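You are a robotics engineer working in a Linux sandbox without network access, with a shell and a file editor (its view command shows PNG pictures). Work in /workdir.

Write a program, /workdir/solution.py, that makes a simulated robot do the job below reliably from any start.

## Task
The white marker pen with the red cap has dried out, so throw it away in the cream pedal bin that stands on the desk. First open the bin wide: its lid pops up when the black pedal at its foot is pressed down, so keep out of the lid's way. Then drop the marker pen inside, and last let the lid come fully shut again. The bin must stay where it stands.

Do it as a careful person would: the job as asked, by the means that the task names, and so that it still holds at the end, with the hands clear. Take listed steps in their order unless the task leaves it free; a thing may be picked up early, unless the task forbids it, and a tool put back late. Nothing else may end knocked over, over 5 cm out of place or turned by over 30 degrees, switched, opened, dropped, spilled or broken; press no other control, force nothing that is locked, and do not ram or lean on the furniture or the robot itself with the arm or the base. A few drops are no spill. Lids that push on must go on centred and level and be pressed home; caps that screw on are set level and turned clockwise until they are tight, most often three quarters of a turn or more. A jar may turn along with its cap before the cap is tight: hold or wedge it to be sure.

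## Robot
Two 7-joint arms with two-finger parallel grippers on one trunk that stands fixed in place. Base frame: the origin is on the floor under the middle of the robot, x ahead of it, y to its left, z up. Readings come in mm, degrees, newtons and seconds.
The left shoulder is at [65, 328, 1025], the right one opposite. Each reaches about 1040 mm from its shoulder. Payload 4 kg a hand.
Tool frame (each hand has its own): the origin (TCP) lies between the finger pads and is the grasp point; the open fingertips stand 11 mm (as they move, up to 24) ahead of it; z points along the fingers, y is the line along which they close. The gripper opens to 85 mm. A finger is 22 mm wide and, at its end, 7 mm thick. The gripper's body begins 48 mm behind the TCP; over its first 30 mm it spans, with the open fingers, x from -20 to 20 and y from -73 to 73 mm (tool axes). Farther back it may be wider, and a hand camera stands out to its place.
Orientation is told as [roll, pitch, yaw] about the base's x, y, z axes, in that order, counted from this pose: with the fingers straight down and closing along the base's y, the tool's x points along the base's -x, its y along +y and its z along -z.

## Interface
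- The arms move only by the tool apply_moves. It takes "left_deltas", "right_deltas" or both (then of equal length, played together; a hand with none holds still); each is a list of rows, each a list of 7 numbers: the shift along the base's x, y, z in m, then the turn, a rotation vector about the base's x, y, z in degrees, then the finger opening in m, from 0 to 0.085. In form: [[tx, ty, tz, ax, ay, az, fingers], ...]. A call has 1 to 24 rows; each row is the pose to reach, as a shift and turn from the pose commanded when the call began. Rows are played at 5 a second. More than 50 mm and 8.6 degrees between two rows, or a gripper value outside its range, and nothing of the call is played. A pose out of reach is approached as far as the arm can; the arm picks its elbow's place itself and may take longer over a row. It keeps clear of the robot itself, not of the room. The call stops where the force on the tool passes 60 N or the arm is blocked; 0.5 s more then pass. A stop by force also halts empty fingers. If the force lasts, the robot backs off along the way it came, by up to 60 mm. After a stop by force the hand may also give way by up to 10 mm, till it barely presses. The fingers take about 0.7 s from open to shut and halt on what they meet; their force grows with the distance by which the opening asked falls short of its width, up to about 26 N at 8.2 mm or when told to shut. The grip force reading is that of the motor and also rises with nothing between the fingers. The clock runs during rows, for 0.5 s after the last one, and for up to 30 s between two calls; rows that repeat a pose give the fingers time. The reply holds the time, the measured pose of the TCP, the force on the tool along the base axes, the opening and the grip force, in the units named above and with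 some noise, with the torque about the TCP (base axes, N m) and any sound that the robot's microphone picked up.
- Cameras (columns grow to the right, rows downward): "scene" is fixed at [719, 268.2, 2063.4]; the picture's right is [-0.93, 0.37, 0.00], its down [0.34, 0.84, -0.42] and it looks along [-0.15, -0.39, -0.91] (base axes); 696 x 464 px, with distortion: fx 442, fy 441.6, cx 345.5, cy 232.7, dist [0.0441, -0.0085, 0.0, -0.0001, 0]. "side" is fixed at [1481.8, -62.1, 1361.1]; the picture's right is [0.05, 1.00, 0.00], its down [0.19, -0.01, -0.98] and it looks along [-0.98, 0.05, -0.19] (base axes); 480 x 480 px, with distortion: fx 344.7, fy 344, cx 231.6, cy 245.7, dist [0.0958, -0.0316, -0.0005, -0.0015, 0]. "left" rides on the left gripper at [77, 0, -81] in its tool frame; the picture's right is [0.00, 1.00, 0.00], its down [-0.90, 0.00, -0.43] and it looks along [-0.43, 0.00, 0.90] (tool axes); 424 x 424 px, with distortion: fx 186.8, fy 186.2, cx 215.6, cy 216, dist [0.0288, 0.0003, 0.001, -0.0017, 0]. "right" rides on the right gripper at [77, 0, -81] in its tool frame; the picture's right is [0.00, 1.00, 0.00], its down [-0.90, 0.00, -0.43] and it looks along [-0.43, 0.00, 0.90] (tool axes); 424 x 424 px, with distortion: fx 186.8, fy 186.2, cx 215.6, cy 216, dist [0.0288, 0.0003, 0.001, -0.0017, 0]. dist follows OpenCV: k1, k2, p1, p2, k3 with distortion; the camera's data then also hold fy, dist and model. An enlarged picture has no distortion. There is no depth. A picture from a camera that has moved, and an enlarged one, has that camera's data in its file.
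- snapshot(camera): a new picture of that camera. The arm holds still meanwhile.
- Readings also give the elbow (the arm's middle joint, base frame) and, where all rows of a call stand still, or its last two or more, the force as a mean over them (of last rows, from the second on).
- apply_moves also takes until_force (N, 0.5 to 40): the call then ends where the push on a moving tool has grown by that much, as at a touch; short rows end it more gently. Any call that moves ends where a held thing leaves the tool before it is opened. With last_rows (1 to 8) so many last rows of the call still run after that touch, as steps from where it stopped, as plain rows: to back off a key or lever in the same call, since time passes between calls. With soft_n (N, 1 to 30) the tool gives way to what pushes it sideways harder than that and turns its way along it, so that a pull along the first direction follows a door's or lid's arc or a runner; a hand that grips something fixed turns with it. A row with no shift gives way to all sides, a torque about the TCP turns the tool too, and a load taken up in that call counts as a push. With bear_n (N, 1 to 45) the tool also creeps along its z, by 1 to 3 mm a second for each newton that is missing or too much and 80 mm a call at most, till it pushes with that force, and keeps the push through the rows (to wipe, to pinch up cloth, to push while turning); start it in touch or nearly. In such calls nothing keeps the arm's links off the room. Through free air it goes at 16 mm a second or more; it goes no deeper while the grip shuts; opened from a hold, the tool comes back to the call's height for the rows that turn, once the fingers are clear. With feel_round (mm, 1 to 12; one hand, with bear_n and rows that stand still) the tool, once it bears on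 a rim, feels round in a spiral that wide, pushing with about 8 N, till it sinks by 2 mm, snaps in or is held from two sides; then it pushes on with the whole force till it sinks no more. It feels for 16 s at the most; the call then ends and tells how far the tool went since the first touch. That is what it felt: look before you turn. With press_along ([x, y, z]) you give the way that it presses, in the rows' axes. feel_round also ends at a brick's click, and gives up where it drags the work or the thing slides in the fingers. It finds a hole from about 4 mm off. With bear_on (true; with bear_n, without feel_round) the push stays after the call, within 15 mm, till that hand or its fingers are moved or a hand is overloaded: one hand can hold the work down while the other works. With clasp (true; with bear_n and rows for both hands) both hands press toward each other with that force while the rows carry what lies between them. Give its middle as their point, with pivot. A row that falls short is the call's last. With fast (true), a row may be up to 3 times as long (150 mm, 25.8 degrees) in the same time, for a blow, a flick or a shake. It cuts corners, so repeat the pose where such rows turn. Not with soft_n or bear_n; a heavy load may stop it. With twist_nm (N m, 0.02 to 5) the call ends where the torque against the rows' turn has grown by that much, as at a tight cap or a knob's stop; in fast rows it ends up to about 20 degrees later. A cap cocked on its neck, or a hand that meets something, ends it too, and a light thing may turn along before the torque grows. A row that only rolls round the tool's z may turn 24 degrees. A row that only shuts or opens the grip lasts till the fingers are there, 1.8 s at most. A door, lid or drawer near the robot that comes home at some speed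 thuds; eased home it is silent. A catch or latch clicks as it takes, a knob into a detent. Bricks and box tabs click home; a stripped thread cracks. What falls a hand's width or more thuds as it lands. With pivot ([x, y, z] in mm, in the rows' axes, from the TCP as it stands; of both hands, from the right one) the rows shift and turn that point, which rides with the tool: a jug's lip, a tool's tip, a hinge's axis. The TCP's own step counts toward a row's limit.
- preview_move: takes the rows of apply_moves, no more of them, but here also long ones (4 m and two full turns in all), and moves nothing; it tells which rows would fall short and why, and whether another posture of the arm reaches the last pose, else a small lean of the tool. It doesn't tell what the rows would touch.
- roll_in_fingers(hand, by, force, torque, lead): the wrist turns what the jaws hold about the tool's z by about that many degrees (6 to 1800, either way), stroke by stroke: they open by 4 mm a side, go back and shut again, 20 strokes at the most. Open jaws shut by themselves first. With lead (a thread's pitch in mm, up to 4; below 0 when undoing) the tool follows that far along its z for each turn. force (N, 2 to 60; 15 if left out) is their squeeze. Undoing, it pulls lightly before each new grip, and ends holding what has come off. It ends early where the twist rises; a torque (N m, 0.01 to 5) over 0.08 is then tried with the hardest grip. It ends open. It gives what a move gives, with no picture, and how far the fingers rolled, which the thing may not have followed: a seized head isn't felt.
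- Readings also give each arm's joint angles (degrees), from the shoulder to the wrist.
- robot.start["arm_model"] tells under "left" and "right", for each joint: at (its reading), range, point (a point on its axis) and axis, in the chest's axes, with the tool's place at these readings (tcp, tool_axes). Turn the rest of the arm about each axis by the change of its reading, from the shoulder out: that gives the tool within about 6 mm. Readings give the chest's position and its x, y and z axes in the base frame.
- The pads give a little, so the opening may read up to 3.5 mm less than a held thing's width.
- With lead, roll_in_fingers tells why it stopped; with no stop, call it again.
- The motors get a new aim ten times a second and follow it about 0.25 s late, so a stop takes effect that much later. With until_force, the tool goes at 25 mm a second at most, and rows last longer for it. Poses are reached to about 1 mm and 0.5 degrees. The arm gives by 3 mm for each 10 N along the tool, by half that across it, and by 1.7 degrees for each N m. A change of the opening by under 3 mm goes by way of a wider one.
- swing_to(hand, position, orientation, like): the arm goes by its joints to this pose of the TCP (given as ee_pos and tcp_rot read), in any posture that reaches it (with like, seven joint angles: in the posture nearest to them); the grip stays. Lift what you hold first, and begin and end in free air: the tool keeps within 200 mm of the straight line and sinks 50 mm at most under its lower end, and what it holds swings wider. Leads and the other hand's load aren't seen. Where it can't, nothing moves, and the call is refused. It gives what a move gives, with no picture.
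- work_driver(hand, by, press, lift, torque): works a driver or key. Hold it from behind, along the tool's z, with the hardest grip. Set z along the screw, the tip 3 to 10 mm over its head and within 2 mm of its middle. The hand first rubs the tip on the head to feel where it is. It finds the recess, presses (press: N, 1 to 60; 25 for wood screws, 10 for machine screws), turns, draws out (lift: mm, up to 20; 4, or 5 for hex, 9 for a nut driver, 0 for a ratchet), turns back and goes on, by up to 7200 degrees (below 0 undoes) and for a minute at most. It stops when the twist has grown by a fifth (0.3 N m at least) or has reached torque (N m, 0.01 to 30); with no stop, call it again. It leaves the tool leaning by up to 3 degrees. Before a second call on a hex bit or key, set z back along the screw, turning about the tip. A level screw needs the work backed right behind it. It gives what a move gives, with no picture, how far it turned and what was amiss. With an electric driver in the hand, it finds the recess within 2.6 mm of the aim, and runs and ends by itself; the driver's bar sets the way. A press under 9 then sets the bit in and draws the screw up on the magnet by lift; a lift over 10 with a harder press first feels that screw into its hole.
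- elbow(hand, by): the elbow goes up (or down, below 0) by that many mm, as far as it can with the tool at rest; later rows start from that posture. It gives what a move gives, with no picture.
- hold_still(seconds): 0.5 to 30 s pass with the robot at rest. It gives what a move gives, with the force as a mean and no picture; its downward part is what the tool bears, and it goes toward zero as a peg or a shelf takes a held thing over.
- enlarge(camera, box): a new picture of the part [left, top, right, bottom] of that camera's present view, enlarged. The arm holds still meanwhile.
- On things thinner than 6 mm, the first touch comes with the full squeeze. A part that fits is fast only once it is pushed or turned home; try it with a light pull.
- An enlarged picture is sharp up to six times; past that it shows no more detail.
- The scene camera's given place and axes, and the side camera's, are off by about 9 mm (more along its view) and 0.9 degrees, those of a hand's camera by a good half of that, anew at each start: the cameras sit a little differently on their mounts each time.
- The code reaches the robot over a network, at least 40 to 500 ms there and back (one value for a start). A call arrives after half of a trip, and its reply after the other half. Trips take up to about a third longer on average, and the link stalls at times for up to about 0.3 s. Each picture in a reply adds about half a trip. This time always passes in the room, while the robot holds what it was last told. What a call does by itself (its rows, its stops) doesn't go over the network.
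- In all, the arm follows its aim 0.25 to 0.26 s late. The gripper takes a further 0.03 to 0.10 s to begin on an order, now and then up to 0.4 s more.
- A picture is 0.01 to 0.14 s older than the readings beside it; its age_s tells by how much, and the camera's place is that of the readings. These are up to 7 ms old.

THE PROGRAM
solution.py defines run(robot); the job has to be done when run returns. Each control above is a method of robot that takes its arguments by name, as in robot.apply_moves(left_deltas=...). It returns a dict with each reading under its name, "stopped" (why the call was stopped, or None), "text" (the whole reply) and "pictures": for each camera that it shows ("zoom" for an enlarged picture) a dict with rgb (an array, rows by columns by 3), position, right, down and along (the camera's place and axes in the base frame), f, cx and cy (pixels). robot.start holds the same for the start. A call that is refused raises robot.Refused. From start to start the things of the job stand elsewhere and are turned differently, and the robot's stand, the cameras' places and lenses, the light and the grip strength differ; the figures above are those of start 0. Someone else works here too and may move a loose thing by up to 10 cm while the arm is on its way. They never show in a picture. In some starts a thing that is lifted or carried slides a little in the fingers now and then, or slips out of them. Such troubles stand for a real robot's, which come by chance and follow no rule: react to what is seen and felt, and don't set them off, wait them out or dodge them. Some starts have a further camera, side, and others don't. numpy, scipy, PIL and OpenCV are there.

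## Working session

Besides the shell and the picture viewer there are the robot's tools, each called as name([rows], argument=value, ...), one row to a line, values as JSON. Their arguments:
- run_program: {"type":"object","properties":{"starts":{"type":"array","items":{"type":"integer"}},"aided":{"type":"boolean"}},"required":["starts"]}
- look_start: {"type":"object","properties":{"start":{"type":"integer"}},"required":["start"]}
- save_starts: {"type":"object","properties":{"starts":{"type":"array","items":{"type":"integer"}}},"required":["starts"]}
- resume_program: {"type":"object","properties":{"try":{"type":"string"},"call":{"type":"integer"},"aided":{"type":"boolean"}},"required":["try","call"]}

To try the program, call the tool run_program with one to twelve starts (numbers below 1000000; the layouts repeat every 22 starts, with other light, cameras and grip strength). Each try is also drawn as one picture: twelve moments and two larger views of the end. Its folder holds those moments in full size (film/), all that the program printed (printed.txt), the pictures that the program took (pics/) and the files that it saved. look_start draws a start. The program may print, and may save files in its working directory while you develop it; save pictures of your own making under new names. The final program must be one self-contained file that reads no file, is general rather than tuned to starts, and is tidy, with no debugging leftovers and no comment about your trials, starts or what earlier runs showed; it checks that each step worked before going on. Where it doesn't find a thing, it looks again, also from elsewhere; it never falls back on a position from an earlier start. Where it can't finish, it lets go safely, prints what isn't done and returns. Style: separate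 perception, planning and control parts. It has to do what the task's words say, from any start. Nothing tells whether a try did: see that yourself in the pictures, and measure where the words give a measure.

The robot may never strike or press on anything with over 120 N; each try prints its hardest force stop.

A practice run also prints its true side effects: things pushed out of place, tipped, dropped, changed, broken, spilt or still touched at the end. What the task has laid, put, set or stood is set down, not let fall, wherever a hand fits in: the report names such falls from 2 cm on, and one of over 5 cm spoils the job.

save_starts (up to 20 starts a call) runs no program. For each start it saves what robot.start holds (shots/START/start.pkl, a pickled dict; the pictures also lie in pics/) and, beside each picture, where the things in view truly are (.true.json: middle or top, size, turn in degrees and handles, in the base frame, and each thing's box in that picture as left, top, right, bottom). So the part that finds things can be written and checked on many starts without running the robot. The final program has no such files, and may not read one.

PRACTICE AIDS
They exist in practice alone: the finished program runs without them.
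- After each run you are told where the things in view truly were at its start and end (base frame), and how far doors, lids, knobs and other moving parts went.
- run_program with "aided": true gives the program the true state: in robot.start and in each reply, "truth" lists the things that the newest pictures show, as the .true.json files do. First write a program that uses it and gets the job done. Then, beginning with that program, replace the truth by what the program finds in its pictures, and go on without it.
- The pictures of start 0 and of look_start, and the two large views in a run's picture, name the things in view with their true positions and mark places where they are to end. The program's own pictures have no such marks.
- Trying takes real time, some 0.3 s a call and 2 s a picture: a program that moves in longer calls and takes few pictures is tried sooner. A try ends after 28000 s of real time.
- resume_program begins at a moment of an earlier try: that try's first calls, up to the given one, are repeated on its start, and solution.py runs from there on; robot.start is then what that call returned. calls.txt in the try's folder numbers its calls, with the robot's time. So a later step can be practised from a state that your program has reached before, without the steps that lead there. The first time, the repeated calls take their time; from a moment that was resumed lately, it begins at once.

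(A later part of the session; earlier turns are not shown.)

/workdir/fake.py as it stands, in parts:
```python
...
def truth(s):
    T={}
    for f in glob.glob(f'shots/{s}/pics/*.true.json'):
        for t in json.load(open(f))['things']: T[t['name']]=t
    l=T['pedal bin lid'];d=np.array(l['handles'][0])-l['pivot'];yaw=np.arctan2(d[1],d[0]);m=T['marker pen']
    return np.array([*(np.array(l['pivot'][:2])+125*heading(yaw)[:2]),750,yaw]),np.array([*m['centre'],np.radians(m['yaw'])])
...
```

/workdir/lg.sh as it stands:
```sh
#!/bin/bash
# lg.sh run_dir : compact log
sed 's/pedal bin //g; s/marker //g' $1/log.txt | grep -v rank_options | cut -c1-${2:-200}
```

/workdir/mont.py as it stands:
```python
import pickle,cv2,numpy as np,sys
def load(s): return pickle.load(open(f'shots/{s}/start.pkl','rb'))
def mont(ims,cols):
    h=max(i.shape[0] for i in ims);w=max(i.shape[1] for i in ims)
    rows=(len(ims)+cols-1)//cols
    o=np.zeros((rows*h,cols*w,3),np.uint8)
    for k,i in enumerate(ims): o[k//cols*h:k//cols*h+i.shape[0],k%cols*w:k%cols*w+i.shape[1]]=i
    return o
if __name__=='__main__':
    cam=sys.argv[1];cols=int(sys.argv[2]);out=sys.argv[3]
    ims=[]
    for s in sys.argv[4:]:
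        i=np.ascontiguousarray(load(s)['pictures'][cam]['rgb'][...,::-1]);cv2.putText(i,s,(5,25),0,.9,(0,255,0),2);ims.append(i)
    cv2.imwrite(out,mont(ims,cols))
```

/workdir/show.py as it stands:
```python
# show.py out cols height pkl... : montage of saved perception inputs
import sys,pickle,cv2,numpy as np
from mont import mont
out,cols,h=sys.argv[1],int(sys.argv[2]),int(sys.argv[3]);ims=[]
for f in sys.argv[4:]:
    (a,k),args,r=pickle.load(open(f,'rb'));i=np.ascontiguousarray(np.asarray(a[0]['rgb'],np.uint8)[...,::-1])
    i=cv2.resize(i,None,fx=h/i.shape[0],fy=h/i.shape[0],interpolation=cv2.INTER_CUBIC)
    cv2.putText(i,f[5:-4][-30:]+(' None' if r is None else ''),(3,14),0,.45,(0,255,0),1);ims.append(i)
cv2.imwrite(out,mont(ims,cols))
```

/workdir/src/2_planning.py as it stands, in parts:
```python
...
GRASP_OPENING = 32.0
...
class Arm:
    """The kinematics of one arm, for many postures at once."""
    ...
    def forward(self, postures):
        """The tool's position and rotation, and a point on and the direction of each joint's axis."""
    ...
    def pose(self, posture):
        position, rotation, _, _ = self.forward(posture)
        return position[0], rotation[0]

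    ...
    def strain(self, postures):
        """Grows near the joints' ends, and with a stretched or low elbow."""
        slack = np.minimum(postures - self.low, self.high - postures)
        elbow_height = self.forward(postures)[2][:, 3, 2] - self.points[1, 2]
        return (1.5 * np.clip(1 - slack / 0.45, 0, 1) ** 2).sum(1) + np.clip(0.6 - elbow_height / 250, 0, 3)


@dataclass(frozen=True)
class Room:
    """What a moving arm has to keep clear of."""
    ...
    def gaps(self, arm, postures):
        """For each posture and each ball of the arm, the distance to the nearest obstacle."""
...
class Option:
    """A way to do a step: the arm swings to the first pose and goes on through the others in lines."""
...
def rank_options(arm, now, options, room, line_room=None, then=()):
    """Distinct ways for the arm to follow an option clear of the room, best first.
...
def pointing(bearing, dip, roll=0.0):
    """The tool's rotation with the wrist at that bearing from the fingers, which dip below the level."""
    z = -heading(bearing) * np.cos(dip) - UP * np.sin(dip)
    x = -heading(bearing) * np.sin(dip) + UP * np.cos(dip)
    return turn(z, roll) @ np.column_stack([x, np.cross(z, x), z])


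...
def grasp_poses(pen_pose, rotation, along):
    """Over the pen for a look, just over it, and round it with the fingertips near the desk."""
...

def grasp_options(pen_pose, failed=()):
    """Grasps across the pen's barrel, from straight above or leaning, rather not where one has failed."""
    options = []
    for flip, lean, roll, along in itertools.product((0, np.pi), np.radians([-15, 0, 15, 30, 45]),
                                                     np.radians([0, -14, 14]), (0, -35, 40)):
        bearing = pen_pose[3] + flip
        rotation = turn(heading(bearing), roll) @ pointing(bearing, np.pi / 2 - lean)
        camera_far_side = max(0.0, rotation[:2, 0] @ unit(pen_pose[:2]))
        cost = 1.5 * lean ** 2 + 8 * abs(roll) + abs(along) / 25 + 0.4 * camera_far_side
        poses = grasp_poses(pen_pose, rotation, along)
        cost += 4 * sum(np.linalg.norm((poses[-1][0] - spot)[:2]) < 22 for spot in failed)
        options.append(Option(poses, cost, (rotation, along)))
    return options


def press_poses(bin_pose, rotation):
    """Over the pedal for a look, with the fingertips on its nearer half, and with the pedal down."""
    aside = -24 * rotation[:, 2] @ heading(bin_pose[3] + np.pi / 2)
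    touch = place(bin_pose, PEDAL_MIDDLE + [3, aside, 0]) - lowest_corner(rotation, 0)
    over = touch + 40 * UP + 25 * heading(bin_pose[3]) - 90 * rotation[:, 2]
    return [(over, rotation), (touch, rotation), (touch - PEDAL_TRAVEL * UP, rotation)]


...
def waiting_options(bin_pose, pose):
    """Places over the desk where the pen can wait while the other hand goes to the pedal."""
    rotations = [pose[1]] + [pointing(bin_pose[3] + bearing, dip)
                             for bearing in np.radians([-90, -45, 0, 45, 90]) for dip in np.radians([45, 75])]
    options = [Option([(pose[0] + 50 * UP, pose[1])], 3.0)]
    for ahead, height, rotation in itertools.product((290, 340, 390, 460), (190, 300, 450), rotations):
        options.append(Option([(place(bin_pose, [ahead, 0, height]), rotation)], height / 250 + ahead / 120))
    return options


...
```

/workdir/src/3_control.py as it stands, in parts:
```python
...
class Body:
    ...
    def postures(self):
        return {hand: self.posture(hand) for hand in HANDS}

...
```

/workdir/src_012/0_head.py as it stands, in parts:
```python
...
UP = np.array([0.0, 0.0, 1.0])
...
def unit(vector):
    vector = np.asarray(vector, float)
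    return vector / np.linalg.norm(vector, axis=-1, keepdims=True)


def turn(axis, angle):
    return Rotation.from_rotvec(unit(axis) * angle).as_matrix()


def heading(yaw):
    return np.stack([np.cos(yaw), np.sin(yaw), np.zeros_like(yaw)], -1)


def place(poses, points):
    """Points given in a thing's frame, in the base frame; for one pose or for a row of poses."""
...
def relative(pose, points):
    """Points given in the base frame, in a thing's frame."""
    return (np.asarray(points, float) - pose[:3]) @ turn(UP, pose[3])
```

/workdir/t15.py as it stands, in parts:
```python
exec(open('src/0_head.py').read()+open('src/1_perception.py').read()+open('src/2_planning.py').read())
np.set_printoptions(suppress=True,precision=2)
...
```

```bash
cd /workdir && for d in runs/015_*; do echo $d $(grep FAKE $d/log.txt | cut -c13-50) '->' $(grep -A1 FAKE $d/log.txt | tail -1 | grep -o "'marker pen.*" | cut -c14-); done; python ev.py runs/015_* | cut -c1-200; ./lg.sh runs/015_start26 230 | grep -B14 -A4 "fell short" | head -40 | grep -v plan_path; ls runs/015_start28 runs/015_start29 | head -60 | tr '\n' ' '
```

```text
runs/015_start22 at [ 679. 186.9 1207.9] t 74.0 -> ([702.0, 164.0, 759.0], 140.0))]
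runs/015_start23 at [ 629.2 239. 1199.9] t 71.2 -> ([672.0, 234.0, 760.0], 118.0))]
runs/015_start24 at [680. 337.9 940.6] t 71.3 -> ([686.0, 248.0, 759.0], 93.0))]
runs/015_start25 at [ 677.8 186.1 1202.6] t 56.3 -> ([694.0, 167.0, 760.0], -52.0))]
runs/015_start26 at [ 626.9 190.9 1206.8] t 68.1 -> ([959.0, 65.0, 759.0], 137.0))]
runs/015_start27 at [ 679.3 189.3 1210. ] t 67.6 -> ([710.0, 158.0, 759.0], -44.0))]
runs/015_start28 at [ 634.9 140.3 1200.9] t 60.0 -> ([701.0, 7.0, 768.0], -164.0))]
runs/015_start29 at [ 682.1 185.7 1202.7] t 62.3 -> ([837.0, 46.0, 782.0], 166.0))]
runs/015_start30 at [ 672.5 188.6 1211. ] t 66.9 -> ([752.0, 169.0, 769.0], -24.0))]
runs/015_start31 at [ 681.1 188.6 1201. ] t 57.9 -> ([719.0, 154.0, 759.0], 134.0))]
runs/015_start32 at [ 631.2 129. 1199.6] t 65.3 -> ([642.0, 102.0, 759.0], 98.0))]
runs/015_start33 at [ 682.3 240. 1205.6] t 69.2 -> ([699.0, 189.0, 759.0], -52.0))]
015_start22 measure_pen #5=None !approach_pedal the pen slipped out of the fingers 68.0° T T 0.0° | Done: the pe
015_start23 measure_pen #5=None F5@locate_pen60.7 !approach_pedal the pen slipped out of the fingers 67.0° T T thud@release_lid 1.0° | Done: the pe
015_start24 !approach_pedal the pen slipped out of the fingers 66.0° T T thud@release_lid 0.0° | Done: the pe
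015_start25 !approach_pedal the pen slipped out of the fingers 70.0° T T 0.0° | Done: the pe
015_start26 !approach_pedal the pen slipped out of the fingers 68.0° T T 2.0° | Done: the pe
015_start27 measure_pen #5=None !approach_pedal the pen slipped out of the fingers 69.0° T T 0.0° | Done: the pe
015_start28 !approach_pedal the pen slipped out of the fingers find_pen #7=None find_pen #8=None find_pen #9=None find_pen #10=None find_pen #11=None find_pen #12=None find_pen #13=None find_pen #14=N
015_start29 measure_pen #5=None !approach_pedal the pen slipped out of the fingers find_pen #10=None find_pen #11=None find_pen #12=None find_pen #13=None find_pen #14=None find_pen #15=None find_pen 
015_start30 !approach_pedal the pen slipped out of the fingers 68.0° T T 1.0° | Done: the pe
015_start31 !approach_pedal the pen slipped out of the fingers 67.0° T T 1.0° | Done: the pe
015_start32 !approach_pedal the pen slipped out of the fingers 67.0° T T 1.0° | Done: the pe
015_start33 !approach_pedal the pen slipped out of the fingers dq15@82.7 68.0° T T 1.0° | Done: the pe
## fetch_pen [] t 101.1
## approach_pen [] t 101.1
  t 111.3 l line [338.2, 55.7, 1191.3] F [-0.6, -0.4, 0.0] w 32.1 q [78, -20, 2, 121, 57, 50, -76]  | other z 1129.3 F -1.6   [('lid', -0.0), ('pen', ([959.0, 65.0, 759.0], 137.0))]
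  t 117.3 l swing [587.3, 147.1, 1094.3] F [-0.5, -0.3, -0.1] w 32.1 q [50, 7, 24, 117, 76, 15, -109]  dq 2 | other z 1129.3 F 0.2   [('lid', -0.0), ('pen', ([959.0, 65.0, 759.0], 137.0))]
  t 119.5 l swing [744.3, 148.9, 989.5] F [-0.6, 0.5, 0.9] w 32.1 q [31, 33, 21, 97, 104, -5, -106]  dq 2 | other z 1129.3 F 0.4   [('lid', -0.0), ('pen', ([959.0, 65.0, 759.0], 137.0))]
  t 121.5 l swing [855.6, 100.5, 944.6] F [-0.1, 0.1, 0.2] w 32.1 q [22, 51, 21, 69, 112, -26, -110]  dq 3 | other z 1129.3 F 0.0   [('lid', -0.0), ('pen', ([959.0, 65.0, 759.0], 137.0))]
  t 123.7 l swing [905.5, 110.2, 862.2] F [-0.2, -0.8, 0.4] w 32.1 q [12, 68, 19, 41, 118, -46, -112]  dq 4 | other z 1129.3 F 0.4   [('lid', -0.0), ('pen', ([959.0, 65.0, 759.0], 137.0))]
## locate_pen [] t 123.7
   find_pen #9 -> [959.   62.6 765.5 137.6] [0.3s]
  t 125.8 l line [948.0, 72.3, 815.7] F [-0.2, -0.1, -0.1] w 32.1 q [9, 88, 28, 2, 122, -54, -135]  | other z 1129.2 F 0.3   [('lid', -0.0), ('pen', ([959.0, 65.0, 759.0], 137.0))]
   measure_pen #10 -> [959.4  61.5 765.5 138.4] [0.6s]
  t 127.8 l line [948.3, 70.5, 809.2] F [0.5, 0.0, 1.0] w 32.1 q [9, 89, 28, 2, 122, -54, -136]  | other z 1129.3 F -0.7   [('lid', -0.0), ('pen', ([959.0, 65.0, 759.0], 137.0))]
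  t 130.7 l line [948.4, 70.1, 790.8] F [0.5, 0.4, -0.3] w 32.1 q [9, 90, 46, 1, 105, -53, -136]  | other z 1129.3 F -0.9   [('lid', -0.0), ('pen', ([959.0, 65.0, 759.0], 137.0))]
!! FAILURE in fetch_pen the left hand fell short of its goal
!! FAILURE in throw_pen_away the left hand fell short of its goal
## throw_pen_away [] t 130.7
## clear_away [] t 130.7
## release_lid [] t 130.7
  t 131.7 l line [948.2, 72.0, 816.1] F [-0.2, 0.3, -1.0] w 32.1 q [10, 87, 46, 4, 104, -55, -135]  | other z 1129.3 F 0.5   [('lid', -0.0), ('pen', ([959.0, 65.0, 759.0], 137.0))]
runs/015_start28: calls.txt film film.png log.txt p01_find_bin.pkl p02_find_pen.pkl p03_measure_bin.pkl p04_find_pen.pkl p05_measure_pen.pkl p06_find_bin.pkl p07_find_pen.pkl p08_find_pen.pkl p09_find_pen.pkl p100_find_pen.pkl p101_find_pen.pkl p102_find_pen.pkl p103_find_pen.pkl p104_find_pen.pkl p105_find_pen.pkl p106_find_pen.pkl p107_find_pen.pkl p108_find_pen.pkl p109_find_pen.pkl p10_find_pen.pkl p110_find_pen.pkl p11_find_pen.pkl p12_find_pen.pkl p13_find_pen.pkl p14_find_pen.pkl p15_find_pen.pkl p16_find_pen.pkl p17_find_pen.pkl p18_find_pen.pkl p19_find_pen.pkl p20_find_pen.pkl p21_find_bin.pkl p22_find_pen.pkl p23_find_pen.pkl p24_find_pen.pkl p25_find_pen.pkl p26_find_pen.pkl p27_find_pen.pkl p28_find_pen.pkl p29_find_pen.pkl p30_find_pen.pkl p31_find_pen.pkl p32_find_pen.pkl p33_find_pen.pkl p34_find_pen.pkl p35_find_pen.pkl p36_find_bin.pkl p37_find_pen.pkl p38_find_pen.pkl p39_find_pen.pkl p40_find_pen.pkl p41_find_pen.pkl p42_find_pen.pkl p43_find_pen.pkl p44_find_pen.pkl 
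```

```bash
cd /workdir && python show.py v/a.png 4 424 $(ls runs/015_start28/p*_find_pen.pkl | sed -n '3p;9p;13,16p') $(ls runs/015_start29/p*_find_pen.pkl | sed -n '3p') $(ls runs/015_start29/p*_measure_bin.pkl | sed -n '2p')
```

```text
(no output)
```

View /workdir/v/a.png

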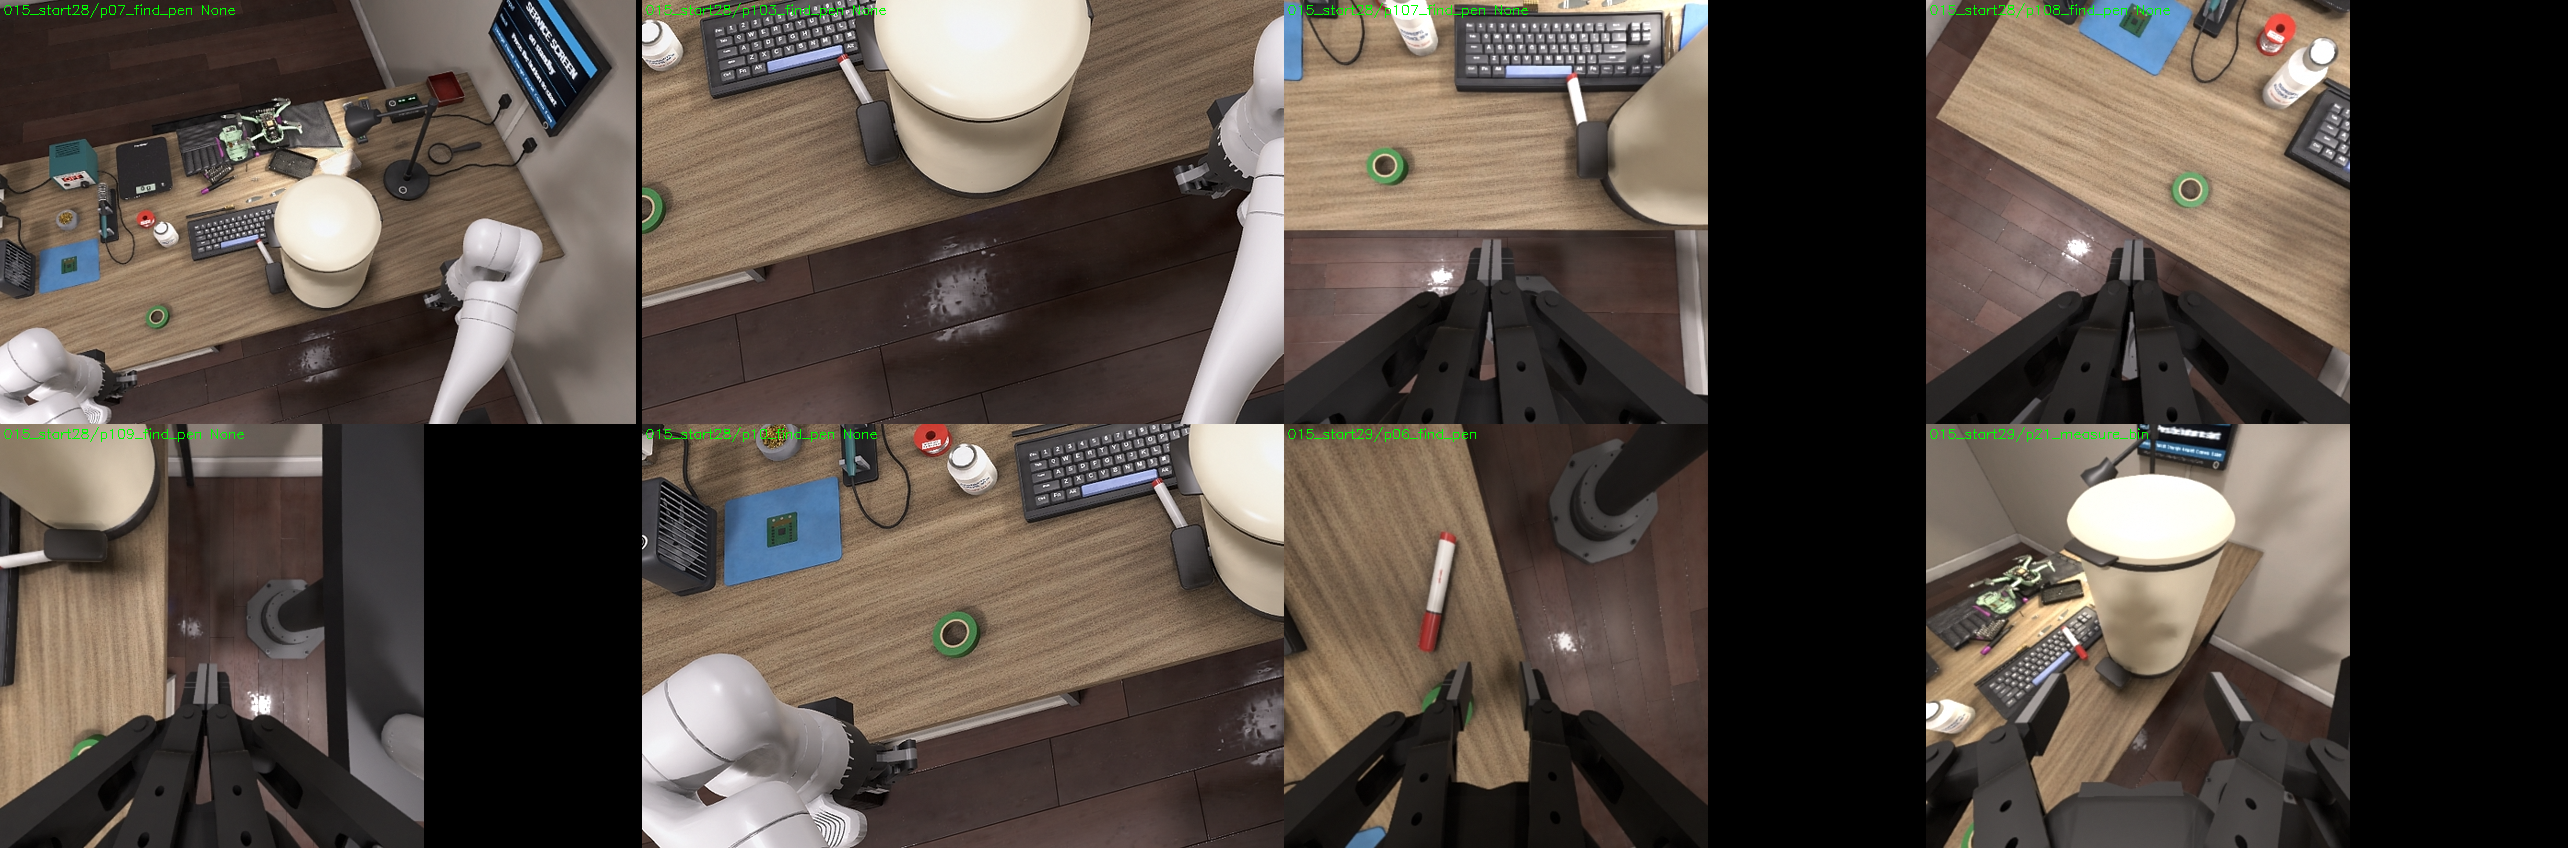

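```bash
cd /workdir && ./lg.sh runs/015_start29 150 | grep -E "find_pen|measure_bin" | sed -n '4,20p'; cat > t18.py <<'EOF'
from fake import *
st=pickle.load(open('shots/29/start.pkl','rb'));B,_=truth(29);arm=Arm(st,'left')
P=np.array([837,46,782,np.radians(166)])
room=Room(B,GRASP_OPENING,free_spots=(P,))
def opts(leans,rolls,skews,alongs):
    O=[]
    for flip,lean,roll,skew,along in itertools.product((0,np.pi),leans,rolls,skews,alongs):
        b=P[3]+flip+np.radians(skew);R=turn(heading(b),np.radians(roll))@pointing(b,np.pi/2-np.radians(lean))
        O.append(Option(grasp_poses(P,R,along),abs(skew)/5+abs(roll)/7,(round(flip),lean,roll,skew,along)))
    return O
for name,O in (('now',opts((-15,0,15,30,45),(0,-14,14),(0,),(0,-35,40))),('fine',opts(range(-45,61,7),(0,-14,14),(0,),(0,-35,40))),('skew',opts((-15,0,15,30,45),(0,-14,14),(-14,14),(0,-35,40)))):
    r=rank_options(arm,arm.home,O,room);print(name,len(r),[(o.choice,room.gaps(arm,o.postures).min(1).round().tolist(),np.degrees(o.postures[-1][3]).round()) for o in r[:5]])
EOF
python t18.py; for s in 22 23 27 29; do ./lg.sh runs/015_start$s 220 | grep -B3 -A3 "measure_pen #5" | grep -o -E "(find|measure)_pen.*|F \[[^]]*\]|'pen'.*" | tr '\n' ' '; echo; done
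```

```text
   find_pen #6 -> [627.2 262.  761.5  59.6] [0.2s]
   find_pen #7 -> [628.3 261.7 761.5  59.6] [0.2s]
   find_pen #10 -> None [0.0s]
   find_pen #11 -> None [0.1s]
   find_pen #12 -> None [0.0s]
   find_pen #13 -> None [0.0s]
   find_pen #14 -> None [0.1s]
   find_pen #15 -> None [0.0s]
   find_pen #16 -> None [0.0s]
   find_pen #17 -> None [0.0s]
   find_pen #18 -> None [0.0s]
   find_pen #19 -> None [0.0s]
   find_pen #20 -> [853.   29.7 761.5 167.1] [0.3s]
   measure_bin #21 -> ([ 682.5 -104.   752.5   90.3], True) [1.3s]
   find_pen #23 -> None [0.1s]
   find_pen #24 -> None [0.2s]
   find_pen #25 -> None [0.0s]
now 0 []
fine 5 [((3, -31, -14, 0, -35), [45.0, 32.0, 22.0], np.float64(40.0)), ((3, -31, -14, 0, -35), [45.0, 32.0, 22.0], np.float64(43.0)), ((3, -31, -14, 0, -35), [45.0, 32.0, 22.0], np.float64(43.0)), ((3, -31, -14, 0, -35), [45.0, 32.0, 22.0], np.float64(41.0)), ((3, -17, -14, 0, 40), [33.0, 16.0, 7.0], np.float64(41.0))]
skew 14 [((0, 45, 14, -14, -35), [39.0, 38.0, 38.0], np.float64(60.0)), ((0, 30, 14, -14, -35), [44.0, 47.0, 47.0], np.float64(29.0)), ((0, 30, 14, -14, -35), [44.0, 47.0, 47.0], np.float64(27.0)), ((0, 45, 14, -14, -35), [39.0, 38.0, 38.0], np.float64(58.0)), ((0, 30, 14, -14, -35), [44.0, 47.0, 47.0], np.float64(28.0))]
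find_pen #4 -> [736.3 130.4 766.5  84.9] [0.2s] F [-0.4, -0.3, -0.2] 'pen', ([754.0, 190.0, 759.0], 85.0))] measure_pen #5 -> None [0.5s] F [0.6, 0.4, 0.6] 'pen', ([757.0, 198.0, 759.0], 84.0))] find_pen #6 -> [755.1 194.2 766.5  85.6] [0.3s] 
find_pen #4 -> [682.6 193.1 759.5  82.7] [0.2s] F [-1.5, -0.1, 0.5] 'pen', ([638.0, 176.0, 759.0], 96.0))] measure_pen #5 -> None [0.5s] F [-0.1, -0.4, -0.1] 'pen', ([597.0, 168.0, 758.0], 101.0))] find_pen #6 -> [599.3 165.8 759.5 101.3] [0.1s] 
find_pen #4 -> [623.8 289.8 770.  -30.3] [0.2s] F [-0.4, -0.9, 1.3] 'pen', ([666.0, 326.0, 760.0], -29.0))] measure_pen #5 -> None [0.4s] F [0.2, -0.7, 0.1] 'pen', ([665.0, 325.0, 760.0], -29.0))] find_pen #6 -> [672.3 321.  770.  -28.9] [0.3s] 
find_pen #4 -> [567.3 309.3 761.5  73.3] [0.3s] F [-0.3, 0.1, -0.7] 'pen', ([621.0, 270.0, 758.0], 61.0))] measure_pen #5 -> None [0.5s] F [0.2, 0.2, -0.6] 'pen', ([630.0, 263.0, 759.0], 59.0))] find_pen #6 -> [627.2 262.  761.5  59.6] [0.2s] 
```

```bash
cd /workdir && ./lg.sh runs/015_start23 200 | grep -B4 -A2 "t 60.7" | cut -c1-200; python - <<'EOF'
s=open('src/2_planning.py').read()
a=s.index('def grasp_options');b=s.index('def press_poses')
s=s[:a]+'''def grasp_options(pen_pose, failed=()):
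    """Grasps across the pen's barrel, from straight above or leaning, rather not where one has failed."""
    slants = np.radians([[0, 0], [-14, 0], [14, 0], [-14, 13], [14, -13]])
    options = []
    for flip, lean, (roll, skew), along in itertools.product((0, np.pi), np.radians([-15, 0, 15, 30, 45]),
                                                             slants, (0, -35, 40)):
        bearing = pen_pose[3] + flip + skew
        rotation = turn(heading(bearing), roll) @ pointing(bearing, np.pi / 2 - lean)
        camera_far_side = max(0.0, rotation[:2, 0] @ unit(pen_pose[:2]))
        cost = 1.5 * lean ** 2 + 8 * (abs(roll) + abs(skew)) + abs(along) / 25 + 0.4 * camera_far_side
        poses = grasp_poses(pen_pose, rotation, along)
        cost += 4 * sum(np.linalg.norm((poses[-1][0] - spot)[:2]) < 22 for spot in failed)
        options.append(Option(poses, cost, (rotation, along)))
    return options


'''+s[b:]
s=s.replace("""        elbow_height = self.forward(postures)[2][:, 3, 2] - self.points[1, 2]
        return (1.5 * np.clip(1 - slack / 0.45, 0, 1) ** 2).sum(1) + np.clip(0.6 - elbow_height / 250, 0, 3)
""","""        elbow_height = self.forward(postures)[2][:, 3, 2] - self.points[1, 2]
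        return ((1.5 * np.clip(1 - slack / 0.45, 0, 1) ** 2).sum(1) + np.clip(0.6 - elbow_height / 250, 0, 3)
                + 20 * np.clip(1 - np.abs(postures[:, 3]) / 0.6, 0, 1) ** 2)
""")
s=s.replace("""    \"\"\"Places over the desk where the pen can wait while the other hand goes to the pedal.\"\"\"
""","""    \"\"\"Places over the desk, rather low ones, where the pen is out of the other hand's way to the pedal.\"\"\"
""")
s=s.replace("Option([(pose[0] + 50 * UP, pose[1])], 3.0)","Option([(pose[0] + 50 * UP, pose[1])], 4.5)").replace("height / 250 + ahead / 120","height / 70 + ahead / 120")
open('src/2_planning.py','w').write(s)
EOF
seq 0 21 | xargs -P 2 -n 11 python fake.py | sort -n | cut -c1-230
```

```text
  t 54.0 l line [597.3, 176.3, 803.2] F [-0.8, 0.3, -0.3] w 32.3 q [-34, 69, -67, 92, 47, 43, 41]  | other z 1129.3 F -0.1   [('lid', -0.0), ('pen', ([597.0, 168.0, 758.0], 101.0))]
  t 57.2 l line [597.5, 176.6, 775.8] F [-1.3, 0.4, 0.6] w 32.3 q [-33, 71, -65, 92, 49, 40, 41]  | other z 1129.3 F -0.3 stopped in row 13 (left hand): the force on the tool changed by as much as was
  t 58.0 l line [597.4, 176.8, 776.5] F [-0.4, 0.6, 0.1] w 32.3 q [-33, 71, -65, 92, 48, 40, 41]  | other z 1129.3 F 0.5   [('lid', -0.0), ('pen', ([597.0, 168.0, 758.0], 101.0))]
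  t 59.6 l line [597.4, 176.3, 776.9] F [0.1, 1.2, 0.3] w 16.9 q [-33, 71, -65, 92, 48, 40, 42]  | other z 1129.3 F 1.5   [('lid', -0.0), ('pen', ([598.0, 167.0, 758.0], 101.0))]
  t 60.7 l line [596.4, 175.0, 810.1] F [0.4, 1.5, -5.2] w 16.9 q [-33, 67, -67, 92, 46, 43, 41]  | other z 1129.3 F 0.1   [('lid', -0.0), ('pen', ([597.0, 167.0, 791.0], 102.0))]
  t 62.8 l line [586.4, 220.7, 871.3] F [-0.2, 0.1, -0.8] w 16.9 q [-41, 64, -73, 92, 40, 51, 47]  | other z 1129.3 F 0.3   [('lid', -0.0), ('pen', ([587.0, 213.0, 851.0], 101.0))]
## open_lid [] t 62.8
0 ok carrier l t 117 cpu 29 bin gap 17 home 0 | box [  47. -574.  764.] [ 790.  571. 1518.] | pen y0 -56 held 37s moving 13s high 4.0s y(hi) -80..0 xmax 460 wait [460.  -0. 190.]
1 ok carrier l t 115 cpu 26 bin gap 17 home 0 | box [  40. -377.  764.] [ 737.  591. 1514.] | pen y0 -54 held 29s moving 10s high 3.7s y(hi) -27..0 xmax 460 wait [460.   0. 190.]
2 ok carrier l t 115 cpu 25 bin gap 12 home 0 | box [  47. -377.  762.] [ 749.  578. 1534.] | pen y0 -17 held 31s moving 12s high 3.7s y(hi) -15..0 xmax 390 wait [390.  -0. 190.]
3 ok carrier l t 110 cpu 24 bin gap 17 home 0 | box [  56. -574.  764.] [ 724.  614. 1542.] | pen y0 99 held 36s moving 13s high 4.8s y(hi) -19..26 xmax 460 wait [460.   0. 190.]
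4 ok carrier l t 130 cpu 25 bin gap 14 home 0 | box [  33. -574.  762.] [ 673.  540. 1508.] | pen y0 38 held 37s moving 10s high 3.7s y(hi) -16..8 xmax 460 wait [460.   0. 190.]
5 ok carrier l t 112 cpu 27 bin gap 17 home 0 | box [  48. -574.  762.] [ 723.  571. 1516.] | pen y0 65 held 36s moving 12s high 4.0s y(hi) -25..8 xmax 460 wait [460.  -0. 190.]
6 ok carrier l t 99 cpu 26 bin gap 16 home 0 | box [  14. -377.  764.] [ 673.  579. 1480.] | pen y0 8 held 27s moving 11s high 3.8s y(hi) -18..12 xmax 460 wait [460.   0. 190.]
7 ok carrier l t 111 cpu 22 bin gap 17 home 0 | box [  56. -574.  764.] [ 724.  615. 1542.] | pen y0 110 held 36s moving 13s high 4.0s y(hi) -19..27 xmax 460 wait [460.  -0. 190.]
8 ok carrier l t 118 cpu 26 bin gap 17 home 0 | box [  42. -574.  762.] [ 742.  571. 1523.] | pen y0 20 held 41s moving 17s high 3.7s y(hi) -16..6 xmax 460 wait [460.   0. 190.]
9 ok carrier l t 112 cpu 28 bin gap 17 home 0 | box [  48. -574.  764.] [ 723.  571. 1517.] | pen y0 64 held 36s moving 12s high 4.0s y(hi) -25..7 xmax 460 wait [460.  -0. 190.]
10 ok carrier l t 104 cpu 25 bin gap 16 home 0 | box [ -40. -377.  763.] [ 785.  542. 1496.] | pen y0 -126 held 26s moving 10s high 3.9s y(hi) -38..0 xmax 460 wait [460.  -0. 190.]
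11 ok carrier l t 115 cpu 26 bin gap 12 home 0 | box [  47. -377.  762.] [ 723.  588. 1511.] | pen y0 84 held 34s moving 15s high 4.0s y(hi) -14..19 xmax 390 wait [390.   0. 190.]
12 ok carrier l t 116 cpu 27 bin gap 12 home 0 | box [  47. -377.  764.] [ 762.  578. 1534.] | pen y0 -49 held 32s moving 13s high 3.7s y(hi) -15..0 xmax 403 wait [390.   0. 190.]
13 ok carrier l t 129 cpu 26 bin gap 14 home 0 | box [  40. -574.  762.] [ 689.  541. 1502.] | pen y0 18 held 40s moving 12s high 3.6s y(hi) -17..10 xmax 460 wait [460.  -0. 190.]
14 ok carrier l t 123 cpu 24 bin gap 12 home 0 | box [  37. -574.  764.] [ 696.  552. 1542.] | pen y0 -27 held 41s moving 13s high 4.2s y(hi) -21..0 xmax 464 wait [460.   0. 190.]
15 ok carrier l t 115 cpu 26 bin gap 17 home 0 | box [  40. -377.  764.] [ 673.  625. 1497.] | pen y0 42 held 31s moving 12s high 3.9s y(hi) -20..6 xmax 460 wait [460.   0. 190.]
16 ok carrier l t 103 cpu 25 bin gap 12 home 0 | box [  47. -377.  764.] [ 764.  588. 1510.] | pen y0 -46 held 28s moving 10s high 4.2s y(hi) -23..0 xmax 349 wait [348. -18. 183.]
17 ok carrier r t 107 cpu 26 bin gap 14 home 0 | box [ -50. -707.  764.] [ 773.  540. 1561.] | pen y0 71 held 32s moving 11s high 4.3s y(hi) -6..31 xmax 460 wait [460.  -0. 190.]
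18 ok carrier l t 120 cpu 18 bin gap 9 home 0 | box [  56. -574.  764.] [ 690.  665. 1542.] | pen y0 -39 held 33s moving 10s high 3.9s y(hi) -22..0 xmax 460 wait [460.  -0. 190.]
19 ok carrier l t 113 cpu 24 bin gap 17 home 0 | box [  47. -574.  762.] [ 728.  571. 1518.] | pen y0 32 held 37s moving 12s high 3.7s y(hi) -17..14 xmax 460 wait [460.   0. 190.]
20 ok carrier l t 117 cpu 27 bin gap 17 home 0 | box [  40. -377.  762.] [ 678.  601. 1513.] | pen y0 79 held 29s moving 10s high 3.6s y(hi) -15..17 xmax 460 wait [460.  -0. 190.]
21 ok carrier l t 139 cpu 29 bin gap 14 home 0 | box [  41. -574.  766.] [ 748.  540. 1586.] | pen y0 -75 held 37s moving 10s high 3.6s y(hi) -28..0 xmax 460 wait [460.   0. 190.]
```

```bash
cd /workdir && cat > t19.py <<'EOF'
exec(open('t4.py').read().split("if __name__")[0])
import re
np.set_printoptions(suppress=True,precision=0)
n=0
for d in sorted(glob.glob('runs/01[0-9]_*')):
    if not os.path.exists(d+'/log.txt'): continue
    s=int(d.split('start')[1]);B,P=truth(s%22);n+=1;last=None
    for l in open(d+'/log.txt'):
        if re.search(r' w 1[5-8]\.\d',l): break
        m=re.search(r"marker pen', \(\[([^]]*)\], ([-0-9.]+)",l)
        if m: last=np.array([*map(float,m[1].split(',')),np.radians(float(m[2]))])
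    if last is not None and np.linalg.norm((last-P)[:2])>10:
        e=lambda p:relative(B,place(p,[[-67,0,0],[67,0,0]]))[:,:2].round().tolist()
        print(d[5:],'moved',(relative(B,last[:3])-relative(B,P[:3]))[:2],'tail,cap',e(P),'->',e(last))
print(n)
EOF
python t19.py
```

```text
011_start1 moved [ 4. 78.] tail,cap [[177.0, -46.0], [311.0, -62.0]] -> [[181.0, 30.0], [315.0, 18.0]]
011_start3 moved [-53. -39.] tail,cap [[413.0, 92.0], [279.0, 106.0]] -> [[360.0, 58.0], [226.0, 62.0]]
012_start13 moved [50. -7.] tail,cap [[267.0, -46.0], [307.0, 82.0]] -> [[305.0, -48.0], [369.0, 70.0]]
014_start0 moved [-26. -38.] tail,cap [[165.0, -50.0], [299.0, -62.0]] -> [[139.0, -86.0], [273.0, -102.0]]
015_start22 moved [ 66. -21.] tail,cap [[165.0, -50.0], [299.0, -62.0]] -> [[231.0, -70.0], [365.0, -84.0]]
015_start23 moved [-26.  87.] tail,cap [[177.0, -46.0], [311.0, -62.0]] -> [[152.0, 20.0], [284.0, 46.0]]
015_start27 moved [ 32. -50.] tail,cap [[425.0, 124.0], [361.0, 6.0]] -> [[457.0, 74.0], [393.0, -44.0]]
015_start29 moved [-48. -61.] tail,cap [[347.0, 131.0], [475.0, 91.0]] -> [[306.0, 85.0], [420.0, 15.0]]
40
```

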